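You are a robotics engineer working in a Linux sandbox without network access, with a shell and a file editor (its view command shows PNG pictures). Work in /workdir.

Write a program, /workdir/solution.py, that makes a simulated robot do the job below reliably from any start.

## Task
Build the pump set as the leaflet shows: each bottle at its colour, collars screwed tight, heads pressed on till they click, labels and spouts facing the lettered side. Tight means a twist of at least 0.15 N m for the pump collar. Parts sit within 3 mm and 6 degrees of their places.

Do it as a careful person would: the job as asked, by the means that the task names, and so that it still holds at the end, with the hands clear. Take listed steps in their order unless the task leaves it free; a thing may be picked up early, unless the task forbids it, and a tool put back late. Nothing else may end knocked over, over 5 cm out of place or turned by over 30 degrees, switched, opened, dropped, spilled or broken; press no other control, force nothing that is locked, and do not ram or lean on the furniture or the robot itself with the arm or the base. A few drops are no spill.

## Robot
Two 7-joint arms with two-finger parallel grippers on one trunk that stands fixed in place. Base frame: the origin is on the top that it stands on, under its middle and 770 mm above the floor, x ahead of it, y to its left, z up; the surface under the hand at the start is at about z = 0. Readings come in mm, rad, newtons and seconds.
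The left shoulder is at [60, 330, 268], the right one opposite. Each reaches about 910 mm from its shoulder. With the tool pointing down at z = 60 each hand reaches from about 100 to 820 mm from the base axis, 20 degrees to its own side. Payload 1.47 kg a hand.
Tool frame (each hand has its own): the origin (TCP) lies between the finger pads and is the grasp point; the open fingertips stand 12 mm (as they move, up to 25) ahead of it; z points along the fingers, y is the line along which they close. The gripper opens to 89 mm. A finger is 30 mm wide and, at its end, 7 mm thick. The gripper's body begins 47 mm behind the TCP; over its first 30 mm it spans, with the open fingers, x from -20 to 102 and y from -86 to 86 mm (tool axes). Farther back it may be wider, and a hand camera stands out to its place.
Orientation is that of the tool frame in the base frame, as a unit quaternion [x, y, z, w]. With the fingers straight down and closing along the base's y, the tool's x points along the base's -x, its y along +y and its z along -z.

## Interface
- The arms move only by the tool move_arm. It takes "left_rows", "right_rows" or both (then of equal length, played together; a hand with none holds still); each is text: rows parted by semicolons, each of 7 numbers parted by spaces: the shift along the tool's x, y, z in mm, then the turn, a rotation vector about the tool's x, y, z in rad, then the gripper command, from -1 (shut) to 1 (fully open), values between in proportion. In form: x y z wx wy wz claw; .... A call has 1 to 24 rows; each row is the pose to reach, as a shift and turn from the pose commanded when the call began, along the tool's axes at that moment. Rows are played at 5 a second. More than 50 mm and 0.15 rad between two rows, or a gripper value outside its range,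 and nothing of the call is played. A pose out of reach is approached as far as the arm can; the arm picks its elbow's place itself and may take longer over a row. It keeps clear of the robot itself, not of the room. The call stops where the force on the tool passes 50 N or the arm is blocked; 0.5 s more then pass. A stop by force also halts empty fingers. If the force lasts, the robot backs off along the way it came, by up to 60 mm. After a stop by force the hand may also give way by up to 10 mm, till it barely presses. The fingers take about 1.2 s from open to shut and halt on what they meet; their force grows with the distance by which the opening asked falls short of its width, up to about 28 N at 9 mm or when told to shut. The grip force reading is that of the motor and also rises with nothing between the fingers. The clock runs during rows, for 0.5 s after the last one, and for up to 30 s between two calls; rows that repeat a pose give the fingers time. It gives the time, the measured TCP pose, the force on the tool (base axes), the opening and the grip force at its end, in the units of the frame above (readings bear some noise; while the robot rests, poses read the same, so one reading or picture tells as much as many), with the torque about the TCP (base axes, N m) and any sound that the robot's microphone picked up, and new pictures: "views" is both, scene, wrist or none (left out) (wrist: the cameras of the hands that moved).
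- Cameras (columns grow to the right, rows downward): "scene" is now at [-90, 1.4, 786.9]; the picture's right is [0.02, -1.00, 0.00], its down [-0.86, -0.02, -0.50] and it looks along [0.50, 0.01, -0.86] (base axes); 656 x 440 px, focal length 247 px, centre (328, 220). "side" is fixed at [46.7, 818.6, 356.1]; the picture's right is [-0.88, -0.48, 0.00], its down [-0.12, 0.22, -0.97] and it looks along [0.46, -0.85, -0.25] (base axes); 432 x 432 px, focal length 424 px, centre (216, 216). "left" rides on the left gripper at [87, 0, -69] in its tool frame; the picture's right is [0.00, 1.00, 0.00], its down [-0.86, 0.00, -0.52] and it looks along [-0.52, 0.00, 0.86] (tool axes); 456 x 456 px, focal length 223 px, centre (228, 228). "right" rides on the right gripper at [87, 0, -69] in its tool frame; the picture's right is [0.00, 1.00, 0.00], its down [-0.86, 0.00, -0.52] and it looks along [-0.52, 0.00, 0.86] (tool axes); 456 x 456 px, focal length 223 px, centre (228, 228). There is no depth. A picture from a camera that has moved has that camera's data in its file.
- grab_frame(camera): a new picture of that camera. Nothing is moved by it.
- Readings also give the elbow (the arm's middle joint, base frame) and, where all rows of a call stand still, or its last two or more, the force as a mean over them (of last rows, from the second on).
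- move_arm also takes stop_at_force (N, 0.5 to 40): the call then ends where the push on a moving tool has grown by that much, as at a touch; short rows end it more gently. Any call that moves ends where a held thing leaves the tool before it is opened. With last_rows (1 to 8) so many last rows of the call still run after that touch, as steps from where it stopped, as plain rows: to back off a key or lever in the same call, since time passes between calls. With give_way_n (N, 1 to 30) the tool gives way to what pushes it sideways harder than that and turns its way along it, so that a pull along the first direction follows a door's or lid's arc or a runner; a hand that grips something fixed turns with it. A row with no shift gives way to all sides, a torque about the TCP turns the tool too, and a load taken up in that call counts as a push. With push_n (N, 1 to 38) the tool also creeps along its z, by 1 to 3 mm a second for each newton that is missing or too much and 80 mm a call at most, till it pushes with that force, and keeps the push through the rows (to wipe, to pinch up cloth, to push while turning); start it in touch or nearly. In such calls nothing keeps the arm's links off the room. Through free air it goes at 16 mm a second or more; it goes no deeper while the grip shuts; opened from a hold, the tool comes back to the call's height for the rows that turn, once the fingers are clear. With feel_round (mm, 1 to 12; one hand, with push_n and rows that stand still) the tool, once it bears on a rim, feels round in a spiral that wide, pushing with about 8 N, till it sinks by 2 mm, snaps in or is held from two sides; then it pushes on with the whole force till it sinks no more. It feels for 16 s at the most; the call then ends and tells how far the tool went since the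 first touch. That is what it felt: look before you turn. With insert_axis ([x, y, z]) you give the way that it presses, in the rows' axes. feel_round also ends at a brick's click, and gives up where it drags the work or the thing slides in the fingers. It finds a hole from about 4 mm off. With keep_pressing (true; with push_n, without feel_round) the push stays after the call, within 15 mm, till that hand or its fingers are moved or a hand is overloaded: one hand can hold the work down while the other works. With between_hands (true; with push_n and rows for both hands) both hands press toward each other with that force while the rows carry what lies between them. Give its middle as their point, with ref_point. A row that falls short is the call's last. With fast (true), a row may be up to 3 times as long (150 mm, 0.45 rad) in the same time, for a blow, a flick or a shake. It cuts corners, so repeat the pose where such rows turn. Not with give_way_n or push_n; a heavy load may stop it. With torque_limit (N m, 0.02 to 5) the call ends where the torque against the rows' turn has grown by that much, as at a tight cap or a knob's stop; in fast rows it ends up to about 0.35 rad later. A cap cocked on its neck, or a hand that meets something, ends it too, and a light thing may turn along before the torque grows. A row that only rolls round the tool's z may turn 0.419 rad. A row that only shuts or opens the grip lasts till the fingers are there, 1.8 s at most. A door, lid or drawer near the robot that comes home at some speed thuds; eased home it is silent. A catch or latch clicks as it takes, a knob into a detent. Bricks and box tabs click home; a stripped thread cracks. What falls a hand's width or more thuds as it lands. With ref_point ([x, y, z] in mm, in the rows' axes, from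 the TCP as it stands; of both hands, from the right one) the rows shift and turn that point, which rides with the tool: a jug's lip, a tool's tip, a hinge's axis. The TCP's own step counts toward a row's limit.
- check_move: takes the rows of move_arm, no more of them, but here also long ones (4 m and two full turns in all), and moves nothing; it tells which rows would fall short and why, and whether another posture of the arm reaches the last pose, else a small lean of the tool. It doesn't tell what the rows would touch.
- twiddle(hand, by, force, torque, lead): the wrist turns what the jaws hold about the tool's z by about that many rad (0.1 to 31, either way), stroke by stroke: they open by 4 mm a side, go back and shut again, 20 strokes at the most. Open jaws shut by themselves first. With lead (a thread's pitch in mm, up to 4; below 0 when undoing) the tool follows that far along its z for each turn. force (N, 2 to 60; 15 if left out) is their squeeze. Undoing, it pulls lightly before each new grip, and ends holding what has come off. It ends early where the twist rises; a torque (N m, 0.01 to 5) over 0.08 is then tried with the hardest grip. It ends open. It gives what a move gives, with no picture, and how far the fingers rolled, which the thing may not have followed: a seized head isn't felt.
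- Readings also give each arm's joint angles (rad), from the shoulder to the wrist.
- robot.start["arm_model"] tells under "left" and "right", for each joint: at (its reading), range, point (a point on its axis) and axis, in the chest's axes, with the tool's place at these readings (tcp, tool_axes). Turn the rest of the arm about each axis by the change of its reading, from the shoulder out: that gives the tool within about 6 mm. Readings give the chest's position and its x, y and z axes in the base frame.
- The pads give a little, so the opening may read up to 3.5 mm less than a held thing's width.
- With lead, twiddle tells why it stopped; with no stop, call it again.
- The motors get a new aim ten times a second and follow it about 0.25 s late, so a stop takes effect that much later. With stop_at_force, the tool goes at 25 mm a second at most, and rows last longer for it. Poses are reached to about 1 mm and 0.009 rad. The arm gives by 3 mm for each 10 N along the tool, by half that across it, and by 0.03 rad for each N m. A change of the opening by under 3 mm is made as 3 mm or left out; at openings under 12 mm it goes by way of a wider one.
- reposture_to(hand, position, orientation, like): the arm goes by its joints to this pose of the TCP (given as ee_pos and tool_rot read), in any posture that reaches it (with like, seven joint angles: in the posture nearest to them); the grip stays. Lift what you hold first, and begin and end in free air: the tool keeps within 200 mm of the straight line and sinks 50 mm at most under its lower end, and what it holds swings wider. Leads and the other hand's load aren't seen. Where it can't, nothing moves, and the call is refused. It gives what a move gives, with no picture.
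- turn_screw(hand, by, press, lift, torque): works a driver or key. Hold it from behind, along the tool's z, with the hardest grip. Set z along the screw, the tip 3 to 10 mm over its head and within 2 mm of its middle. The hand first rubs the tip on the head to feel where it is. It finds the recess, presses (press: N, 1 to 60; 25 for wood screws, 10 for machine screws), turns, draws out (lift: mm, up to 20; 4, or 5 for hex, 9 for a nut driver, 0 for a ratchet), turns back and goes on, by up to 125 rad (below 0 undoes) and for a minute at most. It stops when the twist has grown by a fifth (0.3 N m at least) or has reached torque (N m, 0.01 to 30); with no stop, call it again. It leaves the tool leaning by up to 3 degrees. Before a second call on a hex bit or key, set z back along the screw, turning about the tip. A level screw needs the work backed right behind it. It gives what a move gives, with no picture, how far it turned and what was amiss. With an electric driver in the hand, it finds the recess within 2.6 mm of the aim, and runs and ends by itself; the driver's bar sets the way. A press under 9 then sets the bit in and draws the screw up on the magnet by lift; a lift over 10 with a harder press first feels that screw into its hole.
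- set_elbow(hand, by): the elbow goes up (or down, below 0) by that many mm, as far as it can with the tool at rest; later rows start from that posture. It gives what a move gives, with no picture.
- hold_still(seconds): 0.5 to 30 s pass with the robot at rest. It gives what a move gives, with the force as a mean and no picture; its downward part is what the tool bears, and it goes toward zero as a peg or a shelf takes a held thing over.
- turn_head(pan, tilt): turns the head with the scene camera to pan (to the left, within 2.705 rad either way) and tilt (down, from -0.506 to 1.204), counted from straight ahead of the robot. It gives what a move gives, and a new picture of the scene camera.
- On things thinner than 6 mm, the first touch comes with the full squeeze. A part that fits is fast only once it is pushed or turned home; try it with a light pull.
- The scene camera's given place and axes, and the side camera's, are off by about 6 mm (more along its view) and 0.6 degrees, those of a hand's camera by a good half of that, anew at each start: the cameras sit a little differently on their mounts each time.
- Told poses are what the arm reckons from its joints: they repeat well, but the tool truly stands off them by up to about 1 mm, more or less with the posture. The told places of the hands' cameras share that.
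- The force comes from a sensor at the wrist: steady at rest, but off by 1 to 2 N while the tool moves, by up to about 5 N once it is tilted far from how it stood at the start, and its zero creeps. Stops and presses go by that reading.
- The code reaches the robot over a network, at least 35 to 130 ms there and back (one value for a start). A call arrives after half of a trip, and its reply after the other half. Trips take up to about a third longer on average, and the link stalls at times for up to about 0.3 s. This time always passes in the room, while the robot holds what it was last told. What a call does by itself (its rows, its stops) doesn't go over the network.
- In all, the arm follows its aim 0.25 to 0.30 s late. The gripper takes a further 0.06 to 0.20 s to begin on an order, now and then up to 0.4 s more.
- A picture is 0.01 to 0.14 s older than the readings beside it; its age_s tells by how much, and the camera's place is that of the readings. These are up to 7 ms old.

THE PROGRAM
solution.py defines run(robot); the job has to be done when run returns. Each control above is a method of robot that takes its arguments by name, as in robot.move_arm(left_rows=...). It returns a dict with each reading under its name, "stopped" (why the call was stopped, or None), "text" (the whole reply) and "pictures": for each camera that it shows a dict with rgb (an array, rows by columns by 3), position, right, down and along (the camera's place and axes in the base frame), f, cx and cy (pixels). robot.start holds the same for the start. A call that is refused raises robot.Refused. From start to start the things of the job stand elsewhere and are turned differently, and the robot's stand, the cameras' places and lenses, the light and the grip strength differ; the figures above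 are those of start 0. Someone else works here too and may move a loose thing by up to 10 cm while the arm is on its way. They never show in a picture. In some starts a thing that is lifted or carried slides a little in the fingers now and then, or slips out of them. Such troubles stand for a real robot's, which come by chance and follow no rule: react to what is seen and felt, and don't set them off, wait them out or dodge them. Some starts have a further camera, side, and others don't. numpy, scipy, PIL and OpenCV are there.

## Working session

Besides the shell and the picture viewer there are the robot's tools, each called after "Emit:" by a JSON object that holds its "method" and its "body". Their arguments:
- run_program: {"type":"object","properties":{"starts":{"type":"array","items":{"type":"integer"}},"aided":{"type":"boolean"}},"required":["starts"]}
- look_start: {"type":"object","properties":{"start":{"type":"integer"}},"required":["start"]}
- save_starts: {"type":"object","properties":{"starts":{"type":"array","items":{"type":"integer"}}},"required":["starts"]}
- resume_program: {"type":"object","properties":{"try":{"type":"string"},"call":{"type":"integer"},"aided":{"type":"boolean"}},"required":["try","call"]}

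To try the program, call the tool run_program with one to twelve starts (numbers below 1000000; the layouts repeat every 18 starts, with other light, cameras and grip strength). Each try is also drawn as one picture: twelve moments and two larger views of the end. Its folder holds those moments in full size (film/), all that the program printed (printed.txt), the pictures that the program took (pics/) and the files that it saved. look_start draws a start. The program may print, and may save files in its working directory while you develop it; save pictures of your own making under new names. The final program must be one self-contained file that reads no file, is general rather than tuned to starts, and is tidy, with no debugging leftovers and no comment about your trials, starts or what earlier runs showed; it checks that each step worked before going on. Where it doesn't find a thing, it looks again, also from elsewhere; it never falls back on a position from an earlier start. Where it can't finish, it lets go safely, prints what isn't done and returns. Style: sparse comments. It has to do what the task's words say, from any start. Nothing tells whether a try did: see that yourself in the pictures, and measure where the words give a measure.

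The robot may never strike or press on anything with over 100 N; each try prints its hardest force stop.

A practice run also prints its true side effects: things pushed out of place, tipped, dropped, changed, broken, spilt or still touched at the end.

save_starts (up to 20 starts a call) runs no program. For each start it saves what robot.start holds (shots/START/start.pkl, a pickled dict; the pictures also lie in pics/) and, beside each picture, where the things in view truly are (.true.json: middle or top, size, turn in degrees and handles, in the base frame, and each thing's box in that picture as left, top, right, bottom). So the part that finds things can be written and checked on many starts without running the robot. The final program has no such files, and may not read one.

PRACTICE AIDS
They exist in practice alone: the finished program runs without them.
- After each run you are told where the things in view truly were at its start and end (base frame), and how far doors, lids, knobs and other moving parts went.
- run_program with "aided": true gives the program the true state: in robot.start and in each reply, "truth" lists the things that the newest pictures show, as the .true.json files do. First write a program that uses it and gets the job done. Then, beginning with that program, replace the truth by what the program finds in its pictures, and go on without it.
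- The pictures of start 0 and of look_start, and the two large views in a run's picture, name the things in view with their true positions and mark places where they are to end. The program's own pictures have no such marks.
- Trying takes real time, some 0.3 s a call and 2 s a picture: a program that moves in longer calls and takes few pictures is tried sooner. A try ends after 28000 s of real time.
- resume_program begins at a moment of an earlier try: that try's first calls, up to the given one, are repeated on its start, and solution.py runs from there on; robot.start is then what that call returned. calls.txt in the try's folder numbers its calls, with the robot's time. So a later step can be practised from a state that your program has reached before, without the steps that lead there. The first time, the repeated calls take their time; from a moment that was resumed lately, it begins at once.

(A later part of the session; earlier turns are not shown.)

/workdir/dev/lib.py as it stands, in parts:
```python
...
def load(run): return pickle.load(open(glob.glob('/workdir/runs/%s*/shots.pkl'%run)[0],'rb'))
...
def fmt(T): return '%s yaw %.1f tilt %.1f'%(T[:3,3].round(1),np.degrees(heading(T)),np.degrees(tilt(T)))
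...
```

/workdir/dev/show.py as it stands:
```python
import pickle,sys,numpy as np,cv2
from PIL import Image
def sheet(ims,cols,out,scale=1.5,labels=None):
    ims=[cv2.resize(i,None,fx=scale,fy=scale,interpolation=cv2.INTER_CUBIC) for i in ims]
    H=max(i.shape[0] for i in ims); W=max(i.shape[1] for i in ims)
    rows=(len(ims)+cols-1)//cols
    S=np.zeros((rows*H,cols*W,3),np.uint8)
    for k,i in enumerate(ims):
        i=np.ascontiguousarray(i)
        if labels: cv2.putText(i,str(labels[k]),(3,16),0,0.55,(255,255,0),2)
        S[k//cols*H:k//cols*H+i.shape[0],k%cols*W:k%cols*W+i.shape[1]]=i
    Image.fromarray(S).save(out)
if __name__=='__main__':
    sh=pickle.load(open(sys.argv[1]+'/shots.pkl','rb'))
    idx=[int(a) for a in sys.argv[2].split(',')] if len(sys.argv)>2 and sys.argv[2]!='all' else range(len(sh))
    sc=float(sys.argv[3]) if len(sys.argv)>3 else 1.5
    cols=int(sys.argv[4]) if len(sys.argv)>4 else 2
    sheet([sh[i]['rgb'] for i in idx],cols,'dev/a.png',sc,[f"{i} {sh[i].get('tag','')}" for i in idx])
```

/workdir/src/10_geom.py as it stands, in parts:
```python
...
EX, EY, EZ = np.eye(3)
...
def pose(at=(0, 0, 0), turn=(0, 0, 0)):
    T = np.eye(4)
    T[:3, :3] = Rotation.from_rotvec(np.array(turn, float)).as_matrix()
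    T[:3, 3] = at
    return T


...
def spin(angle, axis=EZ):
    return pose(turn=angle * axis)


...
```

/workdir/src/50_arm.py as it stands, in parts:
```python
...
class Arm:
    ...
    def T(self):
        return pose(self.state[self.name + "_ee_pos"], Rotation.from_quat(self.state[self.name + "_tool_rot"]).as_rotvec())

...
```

```bash
cd /workdir; for d in $(ls -d runs/* | tail -3); do echo $d; grep -v '^\[{' $d/printed.txt | cut -c1-250; tail -1 $d/calls.txt; done
```

```text
runs/014_start0
  REFUSED reposture_to it found no way there; nothing moved
MOVED ('hair roller', (300.0, -554.0, 133.0)) [350.0, -554.0, 133.0] 20.4
MOVED ('hair roller', (350.0, -554.0, 133.0)) [250.0, -554.0, 133.0] 20.4
MOVED ('hair roller', (250.0, -554.0, 133.0)) [350.0, -554.0, 133.0] 23.2
MOVED ('pump collar', (335.0, -89.0, 16.0)) [333.0, -82.0, 14.0] 55.9
MOVED ('hair roller', (350.0, -554.0, 133.0)) [250.0, -554.0, 133.0] 55.9
MOVED ('hair roller', (250.0, -554.0, 133.0)) [300.0, -554.0, 133.0] 55.9
MOVED ('dip tube pump', (455.0, -138.0, 81.0)) [457.0, -134.0, 81.0] 65.2
MOVED ('dip tube pump', (456.0, -201.0, 81.0)) [459.0, -196.0, 81.0] 65.2
MOVED ('dip tube pump', (455.0, -262.0, 81.0)) [461.0, -258.0, 81.0] 65.2
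MOVED ('pump collar', (378.0, -226.0, 18.0)) [383.0, -224.0, 18.0] 65.2
MOVED ('pump head', (281.0, -201.0, 19.0)) [286.0, -202.0, 19.0] 65.2
MOVED ('pump collar', (378.0, -313.0, 16.0)) [382.0, -313.0, 15.0] 65.2
MOVED ('hair roller', (300.0, -554.0, 133.0)) [250.0, -554.0, 133.0] 65.2
MOVED ('hair roller', (250.0, -554.0, 133.0)) [300.0, -554.0, 133.0] 65.2
MOVED ('pump parts rack', (365.0, -200.0, 56.0)) [369.0, -199.0, 56.0] 65.2
MOVED ('hair roller', (300.0, -554.0, 133.0)) [250.0, -554.0, 133.0] 73.4
MOVED ('hair roller', (250.0, -554.0, 133.0)) [300.0, -554.0, 133.0] 73.4
setback no free way for the right arm [ 378. -313.  101.] -1.5469219542689767
MOVED ('hair roller', (300.0, -554.0, 133.0)) [350.0, -554.0, 133.0] 99.0
MOVED ('hair roller', (350.0, -554.0, 133.0)) [300.0, -554.0, 133.0] 99.0
setback no free way for the right arm [ 378. -313.  101.] 1.6530780457310235
MOVED ('hair roller', (300.0, -554.0, 133.0)) [250.0, -554.0, 133.0] 109.5
MOVED ('hair roller', (250.0, -554.0, 133.0)) [300.0, -554.0, 133.0] 112.9
MOVED ('hair roller', (300.0, -554.0, 133.0)) [250.0, -554.0, 133.0] 112.9
MOVED ('hair roller', (250.0, -554.0, 133.0)) [300.0, -554.0, 133.0] 116.3
MOVED ('hair roller', (300.0, -554.0, 133.0)) [250.0, -554.0, 133.0] 116.3
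MOVED ('hair roller', (250.0, -554.0, 133.0)) [300.0, -554.0, 133.0] 120.4
MOVED ('hair roller', (300.0, -554.0, 133.0)) [250.0, -554.0, 133.0] 120.4
MOVED ('hair roller', (250.0, -554.0, 133.0)) [300.0, -554.0, 133.0] 124.5
MOVED ('hair roller', (300.0, -554.0, 133.0)) [250.0, -554.0, 133.0] 124.5
MOVED ('hair roller', (250.0, -554.0, 133.0)) [300.0, -554.0, 133.0] 129.9
MOVED ('hair roller', (300.0, -554.0, 133.0)) [250.0, -554.0, 133.0] 129.9
71 130.0 s grab_frame
runs/014_start13
MOVED ('hair roller', (250.0, -504.0, 133.0)) [200.0, -504.0, 133.0] 22.1
MOVED ('hair roller', (200.0, -504.0, 133.0)) [150.0, -504.0, 133.0] 22.1
MOVED ('hair roller', (150.0, -504.0, 133.0)) [250.0, -504.0, 133.0] 24.9
setback no free way for the right arm [166. -30. 104.] -0.3686532543634766
setback no free way for the right arm [166. -30. 104.] 2.8313467456365236
setback no free way for the right arm [239. -31. 101.] -0.5685400703151335
setback no free way for the right arm [239. -31. 101.] 2.6314599296848664
Traceback (most recent call last):
  File "solution.py", line 722, in run
    try: main(robot)
         ~~~~^^^^^^^
  File "solution.py", line 762, in main
    goto(R,[[down((300,-340,330),a)]*2 for a in angles(12)],OPEN)
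    ~~~~^^^^^^^^^^^^^^^^^^^^^^^^^^^^^^^^^^^^^^^^^^^^^^^^^^^^^^^^^
  File "solution.py", line 712, in goto
    for x in arm.route(q[k],s.solids+list(extra),None): arm.swing(x)
             ~~~~~~~~~^^^^^^^^^^^^^^^^^^^^^^^^^^^^^^^^
  File "solution.py", line 630, in route
    raise Setback("no free way for the %s arm" % self.name)
<run_path>.Setback: no free way for the right arm
29 55.4 s grab_frame
runs/014_start9
MOVED ('hair roller', (350.0, -654.0, 133.0)) [300.0, -654.0, 133.0] 14.6
MOVED ('hair roller', (300.0, -654.0, 133.0)) [350.0, -654.0, 133.0] 17.3
setback no free way for the right arm [ 283. -243.  104.] -1.2288057858028005
MOVED ('hair roller', (350.0, -654.0, 133.0)) [300.0, -654.0, 133.0] 41.5
no view [ 263. -452.   94.] -2.1418670962484194
no view [ 263. -452.   94.] -0.5418670962484192
no view [ 263. -452.   94.] 1.0581329037515808
49 83.9 s grab_frame
```

```bash
cd /workdir; sed -n 17,48p runs/014_start0/calls.txt | tr '\n' ';'; ls runs/014_start0/film; cat > dev/t1.py <<'E'
exec(open('/workdir/dev/lib.py').read())
sh=load('014_start0')
for i,s in enumerate(sh[7:22],7):
    st=s['state']; n=s['cam']; T=pose(st[n+'_ee_pos'],Rotation.from_quat(st[n+'_tool_rot']).as_rotvec())
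    print(i,st['t'],s['tag'],fmt(T@spin(np.pi,EY)),st[n+'_joint angles'])
E
python3 dev/t1.py
```

```text
17 26.3 s grab_frame;18 29.5 s reposture_to;19 29.6 s grab_frame;20 32.5 s reposture_to;21 32.6 s grab_frame;22 35.9 s reposture_to;23 36.0 s grab_frame;24 39.3 s reposture_to;25 39.4 s grab_frame;26 44.5 s reposture_to;27 44.5 s grab_frame;28 47.3 s reposture_to;29 47.4 s grab_frame;30 50.1 s reposture_to;31 50.2 s grab_frame;32 54.6 s reposture_to;33 55.9 s reposture_to;34 56.0 s grab_frame;35 57.8 s reposture_to;36 62.5 s reposture_to;37 65.2 s reposture_to;38 65.2 s grab_frame;39 67.6 s reposture_to;40 72.0 s reposture_to;41 73.4 s reposture_to;42 73.5 s grab_frame;43 74.9 s reposture_to;44 78.8 s reposture_to;45 80.0 s reposture_to;46 80.2 s grab_frame;47 81.5 s reposture_to;48 84.1 s reposture_to;00_0s.png
01_13s.png
02_26s.png
03_39s.png
04_50s.png
05_63s.png
06_68s.png
07_79s.png
08_90s.png
09_104s.png
10_120s.png
11_130s.png
7 29.5 survey [379.6 -19.9 330. ] yaw -160.1 tilt 0.3 [0.71, -0.115, 0.059, 1.876, 0.002, 1.381, 0.421]
8 32.5 cal [366.2  62.7 150. ] yaw 111.9 tilt 0.2 [0.909, 0.183, 0.0, 2.049, 0.0, 0.913, 2.098]
9 35.9 cal [366.6  62.7 150.2] yaw -127.9 tilt 0.2 [0.902, 0.183, 0.007, 2.049, -0.002, 0.913, 0.002]
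10 39.3 cal [365.9  63.1 150.1] yaw -7.6 tilt 0.2 [0.798, 0.182, 0.117, 2.054, -0.03, 0.904, -2.079]
11 44.5 close [268.1 -99.7 104.2] yaw 136.2 tilt 0.3 [0.778, -0.337, 0.061, 2.775, 0.03, 0.698, 1.578]
12 47.3 close [267.9 -99.7 104.1] yaw -131.8 tilt 0.3 [0.826, -0.333, 0.009, 2.772, 0.01, 0.703, -0.014]
13 50.1 close [267.7 -99.8 104.1] yaw -40.4 tilt 0.3 [0.864, -0.332, -0.031, 2.77, -0.014, 0.707, -1.59]
14 55.9 close [ 264.5 -352.8   95.7] yaw 99.1 tilt 17.3 [0.475, -0.115, -0.087, 2.688, 2.662, -0.702, -0.951]
15 65.2 close [ 264.8 -353.6   95.5] yaw 173.5 tilt 16.9 [-0.129, -0.459, 0.016, 2.859, 0.009, 1.038, -0.009]
16 73.4 close [ 265.4 -353.    96.1] yaw -77.4 tilt 17.3 [0.426, -0.133, -0.035, 2.702, 2.656, -0.689, 2.14]
17 80.0 close [334.9 -88.4 100.7] yaw 129.4 tilt 0.2 [0.665, -0.127, 0.056, 2.588, 0.014, 0.684, 1.592]
18 84.1 close [335.  -88.8 100.8] yaw -138.8 tilt 0.2 [0.798, -0.127, -0.077, 2.588, -0.017, 0.686, 0.014]
19 89.5 close [335.1 -88.9 100.3] yaw -47.2 tilt 0.3 [0.73, -0.126, -0.009, 2.588, -0.007, 0.682, -1.59]
20 99.0 close [ 378.1 -313.1  101.1] yaw -176.8 tilt 0.2 [0.056, -0.291, -0.003, 2.745, -0.002, 0.691, -0.002]
21 109.5 cal [365.9  62.6 150.1] yaw 18.3 tilt 0.1 [0.684, -0.103, 0.035, 2.396, 0.002, 0.85, -2.105]
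```

View /workdir/runs/014_start0/film.png

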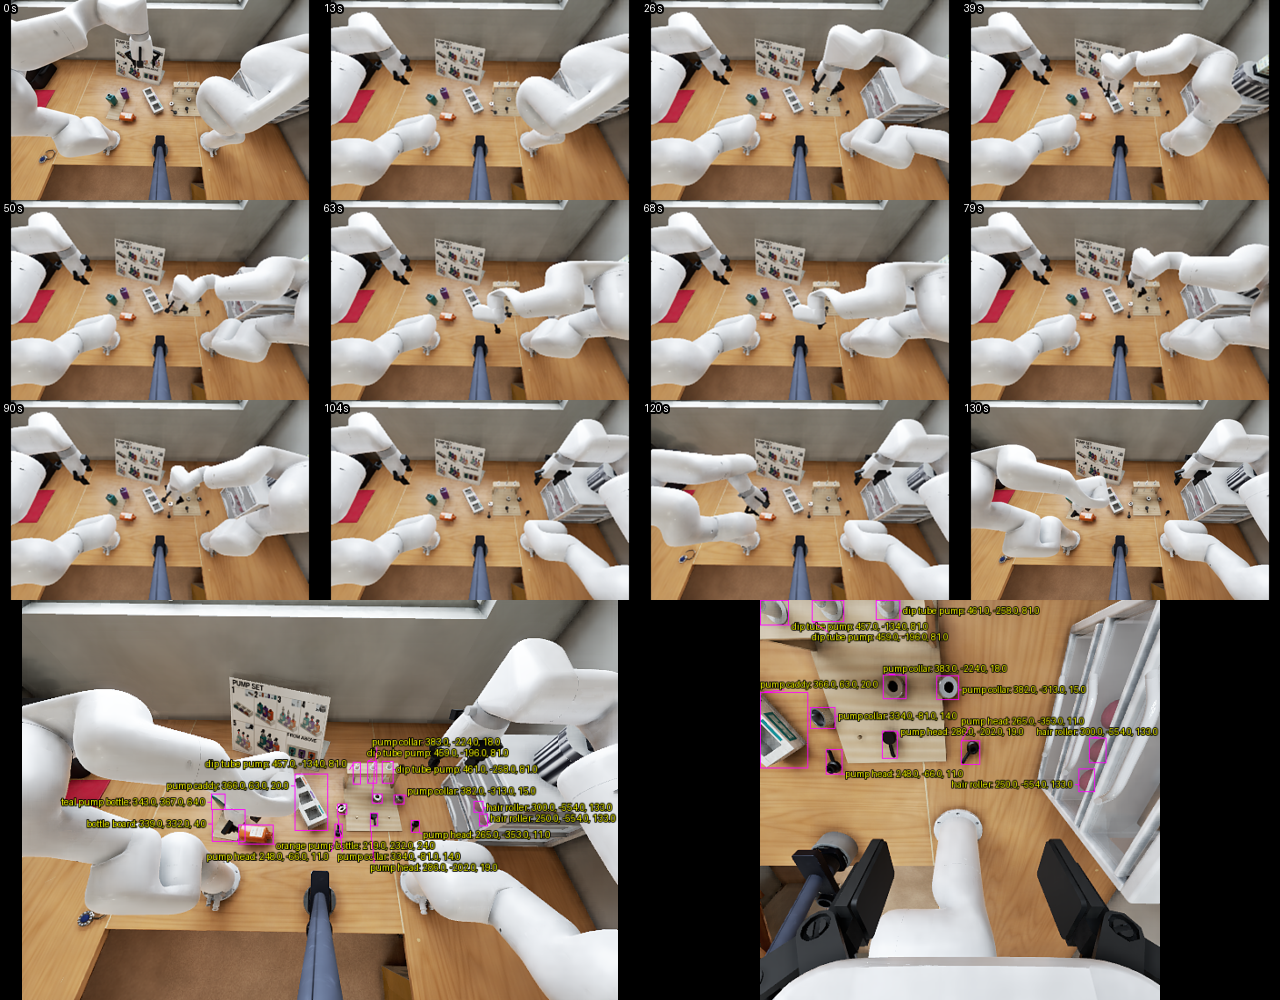

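```bash
cd /workdir && ls . src dev runs && cat src/10_geom.py src/20_shapes.py
```

```text
.:
dev
pics
runs
shots
solution.py
src
start0

dev:
a.png
b.png
base.py
c.png
cal1.py
cal2.py
cal3.py
e1.py
e2.py
e3.py
e4.py
e5.py
e6.py
e7.py
e8.py
fing.py
kin1.py
lib.py
list.py
list2.py
m0.png
m1.png
m2.png
m2.py
mont.py
rect.py
sh1.py
sh2.py
sh3.py
sh4.py
sh5.py
shfit.py
show.py
t1.py
xlib.py

runs:
002_start1
003_start1
004_start1
005_start1
006_start1
007_start1
008_start1
009_start1
010_start1
011_start1
012_start1
013_start1
014_start0
014_start13
014_start9

src:
10_geom.py
20_shapes.py
30_fit.py
50_arm.py
"""Builds the pump set: bottles into the caddy, then pumps, collars and heads.

Lengths are in mm and angles in rad; a pose is a 4x4 matrix in the base frame.
"""
import functools
import itertools

import cv2
import numpy as np
from scipy.spatial import ConvexHull
from scipy.spatial.transform import Rotation

EX, EY, EZ = np.eye(3)


# ---------------------------------------------------------------- geometry

def norm(v):
    return float(np.linalg.norm(v))


def unit(v):
    v = np.asarray(v, float)
    return v / np.maximum(np.linalg.norm(v, axis=-1, keepdims=True), 1e-12)


def pose(at=(0, 0, 0), turn=(0, 0, 0)):
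    T = np.eye(4)
    T[:3, :3] = Rotation.from_rotvec(np.array(turn, float)).as_matrix()
    T[:3, 3] = at
    return T


def shift(x=0.0, y=0.0, z=0.0):
    return pose((x, y, z))


def spin(angle, axis=EZ):
    return pose(turn=angle * axis)


def frame(at, z, x):
    z = unit(z)
    x = unit(np.asarray(x, float) - z * np.dot(x, z))
    T = np.eye(4)
    T[:3] = np.column_stack([x, np.cross(z, x), z, at])
    return T


def inv(T):
    I = np.eye(4)
    I[:3, :3] = T[:3, :3].T
    I[:3, 3] = -T[:3, :3].T @ T[:3, 3]
    return I


def apply(T, X):
    return np.asarray(X, float) @ T[:3, :3].T + T[:3, 3]


def rotvec(T):
    return Rotation.from_matrix(T[..., :3, :3]).as_rotvec()


def between(a, b):
    return float(np.arccos(np.clip(np.dot(unit(a), unit(b)), -1, 1)))


def tilt(T):
    return between(T[:3, 2], EZ)


def heading(T):
    return float(np.arctan2(T[1, 0], T[0, 0]))


def wrap(angle, period=2 * np.pi):
    return (angle + period / 2) % period - period / 2


def gap(A, B):
    return norm(A[:3, 3] - B[:3, 3])


def angles(n):
    return np.arange(n) * 2 * np.pi / n


def box(xs, ys, zs):
    return np.array(list(itertools.product(xs, ys, zs)), float)


def ring(r, z, n=32):
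    a = angles(n)
    return np.column_stack([r * np.cos(a), r * np.sin(a), np.full(n, float(z))])


def lathe(*profile, n=32):
    return np.vstack([ring(r, z, n) for r, z in profile])


def pad(xs, ys, z):
    return box(xs, ys, [z])


class Piece:
    """A convex solid or, with a facing, a flat mark. tone tells how it stands out in a picture."""

    def __init__(self, points, tone=None, facing=None):
        self.points, self.tone, self.facing = np.asarray(points, float), tone, facing
        self.middle = (self.points.max(0) + self.points.min(0)) / 2
        self.radius = np.linalg.norm(self.points - self.middle, axis=1).max()
        if facing is None:
            self.planes = np.unique(ConvexHull(self.points).equations.round(4), axis=0)

    def distance(self, X):
        return (X @ self.planes[:, :3].T + self.planes[:, 3]).max(-1)

    def entry(self, eye, rays, grow=0.0):
        """Where each ray enters the solid, in units of its length; inf if it misses."""
        slope = rays @ self.planes[:, :3].T
        slope[np.abs(slope) < 1e-9] = 1e-9
        t = (grow - self.planes[:, :3] @ eye - self.planes[:, 3]) / slope
        first = np.where(slope < 0, t, -np.inf).max(1)
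        last = np.where(slope > 0, t, np.inf).min(1)
        return np.where((first < last) & (last > 0), first, np.inf)


# ---------------------------------------------------------------- shapes

# Weights on the outward slope of red, green, blue and warmth at an outline.
DARK, PALE = np.array([1, 1, 1, 0]) / 3, np.array([0, 0, -0.4, 0.8])
CAMERA = frame((87, 0, -69.3), (-0.5168, 0, 0.8561), EY)
OPEN = 88.8


def reach(width):
    """How far the fingertips stand ahead of the TCP."""
    return float(np.interp(width, (0, 10, 20, 34, 48, 70, 89), (24.3, 25.1, 25.3, 24.8, 23.2, 18.8, 12.1)))


def rounded(half_x, zs, ys, r):
    a = np.linspace(0, np.pi / 2, 5)
    return np.array([(sx * (half_x - r + r * np.cos(t)), y, z + sz * r * (np.sin(t) - 1))
                     for sx in (-1, 1) for z, sz in zip(zs, (-1, 1)) for t in a for y in ys])


def finger_pads(width):
    tip, y = reach(width), width / 2
    return [Piece(points * (1, side, 1), DARK) for side in (-1, 1) for points in (
        rounded(15, (tip - 37, tip - 0.4), (y, y + 1.8), 3), rounded(16, (tip - 39, tip), (y + 1.8, y + 6.5), 3))]


def finger_backs(width):
    tip, y = reach(width), width / 2
    knee = (np.interp(width, (0, 25, 89), (54, 63, 86)), np.interp(width, (0, 25, 89), (-38, -42, -65)))
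    parts = [box((-12, 12), (y + 6, y + 13), (tip - 45, tip - 9)),
             np.vstack([box((-16, 16), (y, y + 15), (tip - 38, tip - 52)), box((-16, 16), (8, 34), (-50,))]),
             np.vstack([box((-8, 8), (y + 6, y + 18), (tip - 39,)), box((-8, 8), (knee[0],), (knee[1] - 8, knee[1] + 6)),
                        box((-8, 8), (30, 52), (-75,))])]
    return [Piece(points * (1, side, 1)) for side in (-1, 1) for points in parts]


PALM = [Piece(np.vstack([box((-28, 28), (-48, 48), (-44,)), box((-38, 38), (-52, 52), (-120, -155))]))]
LENS = [Piece(np.vstack([box((72, 106), (-16, 16), (-64, -100)), box((30,), (-8, 8), (-130,))])),
        Piece(box((-61, -30), (-20, 20), (-78, -120)))]

PITCH, POCKET, CADDY_TOP = 74.0, 25.0, 40.0
CADDY = [Piece(box((-115, 115), (-40, 40), (0, CADDY_TOP)), PALE)]
for _x in (-PITCH, 0, PITCH):
    CADDY += [Piece(pad((_x - POCKET, _x + POCKET), (-POCKET, POCKET), CADDY_TOP), DARK, EZ),
              Piece(pad((_x - 20, _x + 20), (-36, -29), CADDY_TOP), DARK, EZ)]

COLOURS = ("teal", "purple", "orange")

# Each part has its z along its axis and its label or spout toward -y.
BOTTLE = [Piece(np.vstack([rounded(h, (-h, h), (z,), 2.6)[:, (0, 2, 1)]
                           for h, z in ((20.4, 0), (23, 2.6), (23, 91.6), (21.7, 93))])),
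          Piece(lathe((12, 93), (12, 112.2))), Piece(ring(9.2, 112.2), DARK, EZ)]

PUMP = [Piece(lathe((2.6, -97), (3.1, -96), (3.1, -38.5), n=16), PALE),
        Piece(lathe((3.6, -38.5), (7.6, -28.5), (7.6, 0), n=24), PALE), Piece(lathe((11.9, 0), (11.9, 2.5)), PALE),
        Piece(lathe((7.2, 2.5), (7.2, 19.5), n=24), PALE), Piece(lathe((4, 19.5), (4, 34.7), (3.2, 35.7), n=24), PALE)]

COLLAR = [Piece(lathe((16.9, 0), (16.9, 15.5), (15.6, 20))), Piece(ring(8.2, 20), DARK, EZ), Piece(ring(15.5, 20), None, EZ)]


def tube(*spine):
    return np.vstack([apply(frame(at, way, EX), ring(3.5, 0, 12)) for at, way in spine])


HEAD = [Piece(lathe((8.6, 0), (8.6, 11.3), n=24), DARK),
        Piece(lathe((9, 11.3), (12.2, 13), (12.2, 21.8), (11.2, 22.8)), DARK),
        Piece(tube(((0, -10, 18.9), -EY), ((0, -32.5, 17.1), (0, -1, -0.3))), DARK),
        Piece(tube(((0, -32.5, 17.1), (0, -1, -0.3)), ((0, -37.4, 12), (0, -1, -1))), DARK)]

SHELF_TOP, SHELF_Y, PUMP_PITCH, BOARD_TOP = 112.0, 90.0, 62.0, 8.0
RACK = [Piece(box((-105, 105), (-125, 125), (0, BOARD_TOP))), Piece(box((-100, 100), (65, 115), (BOARD_TOP, SHELF_TOP)))]
RACK += [Piece(lathe((3, BOARD_TOP), (3, 19), n=8) + (x, -68, 0)) for x in (-PUMP_PITCH, 0, PUMP_PITCH)]
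LEAFLET = [Piece(np.vstack([pad((-210, 210), (-97, 97), 0), pad((-210, 210), (25, 50), 267)]))]
MAST = [Piece(box((-80, 85), (-45, 45), (0, 70))), Piece(box((-130, 25), (-45, 45), (0, 900)))]
```

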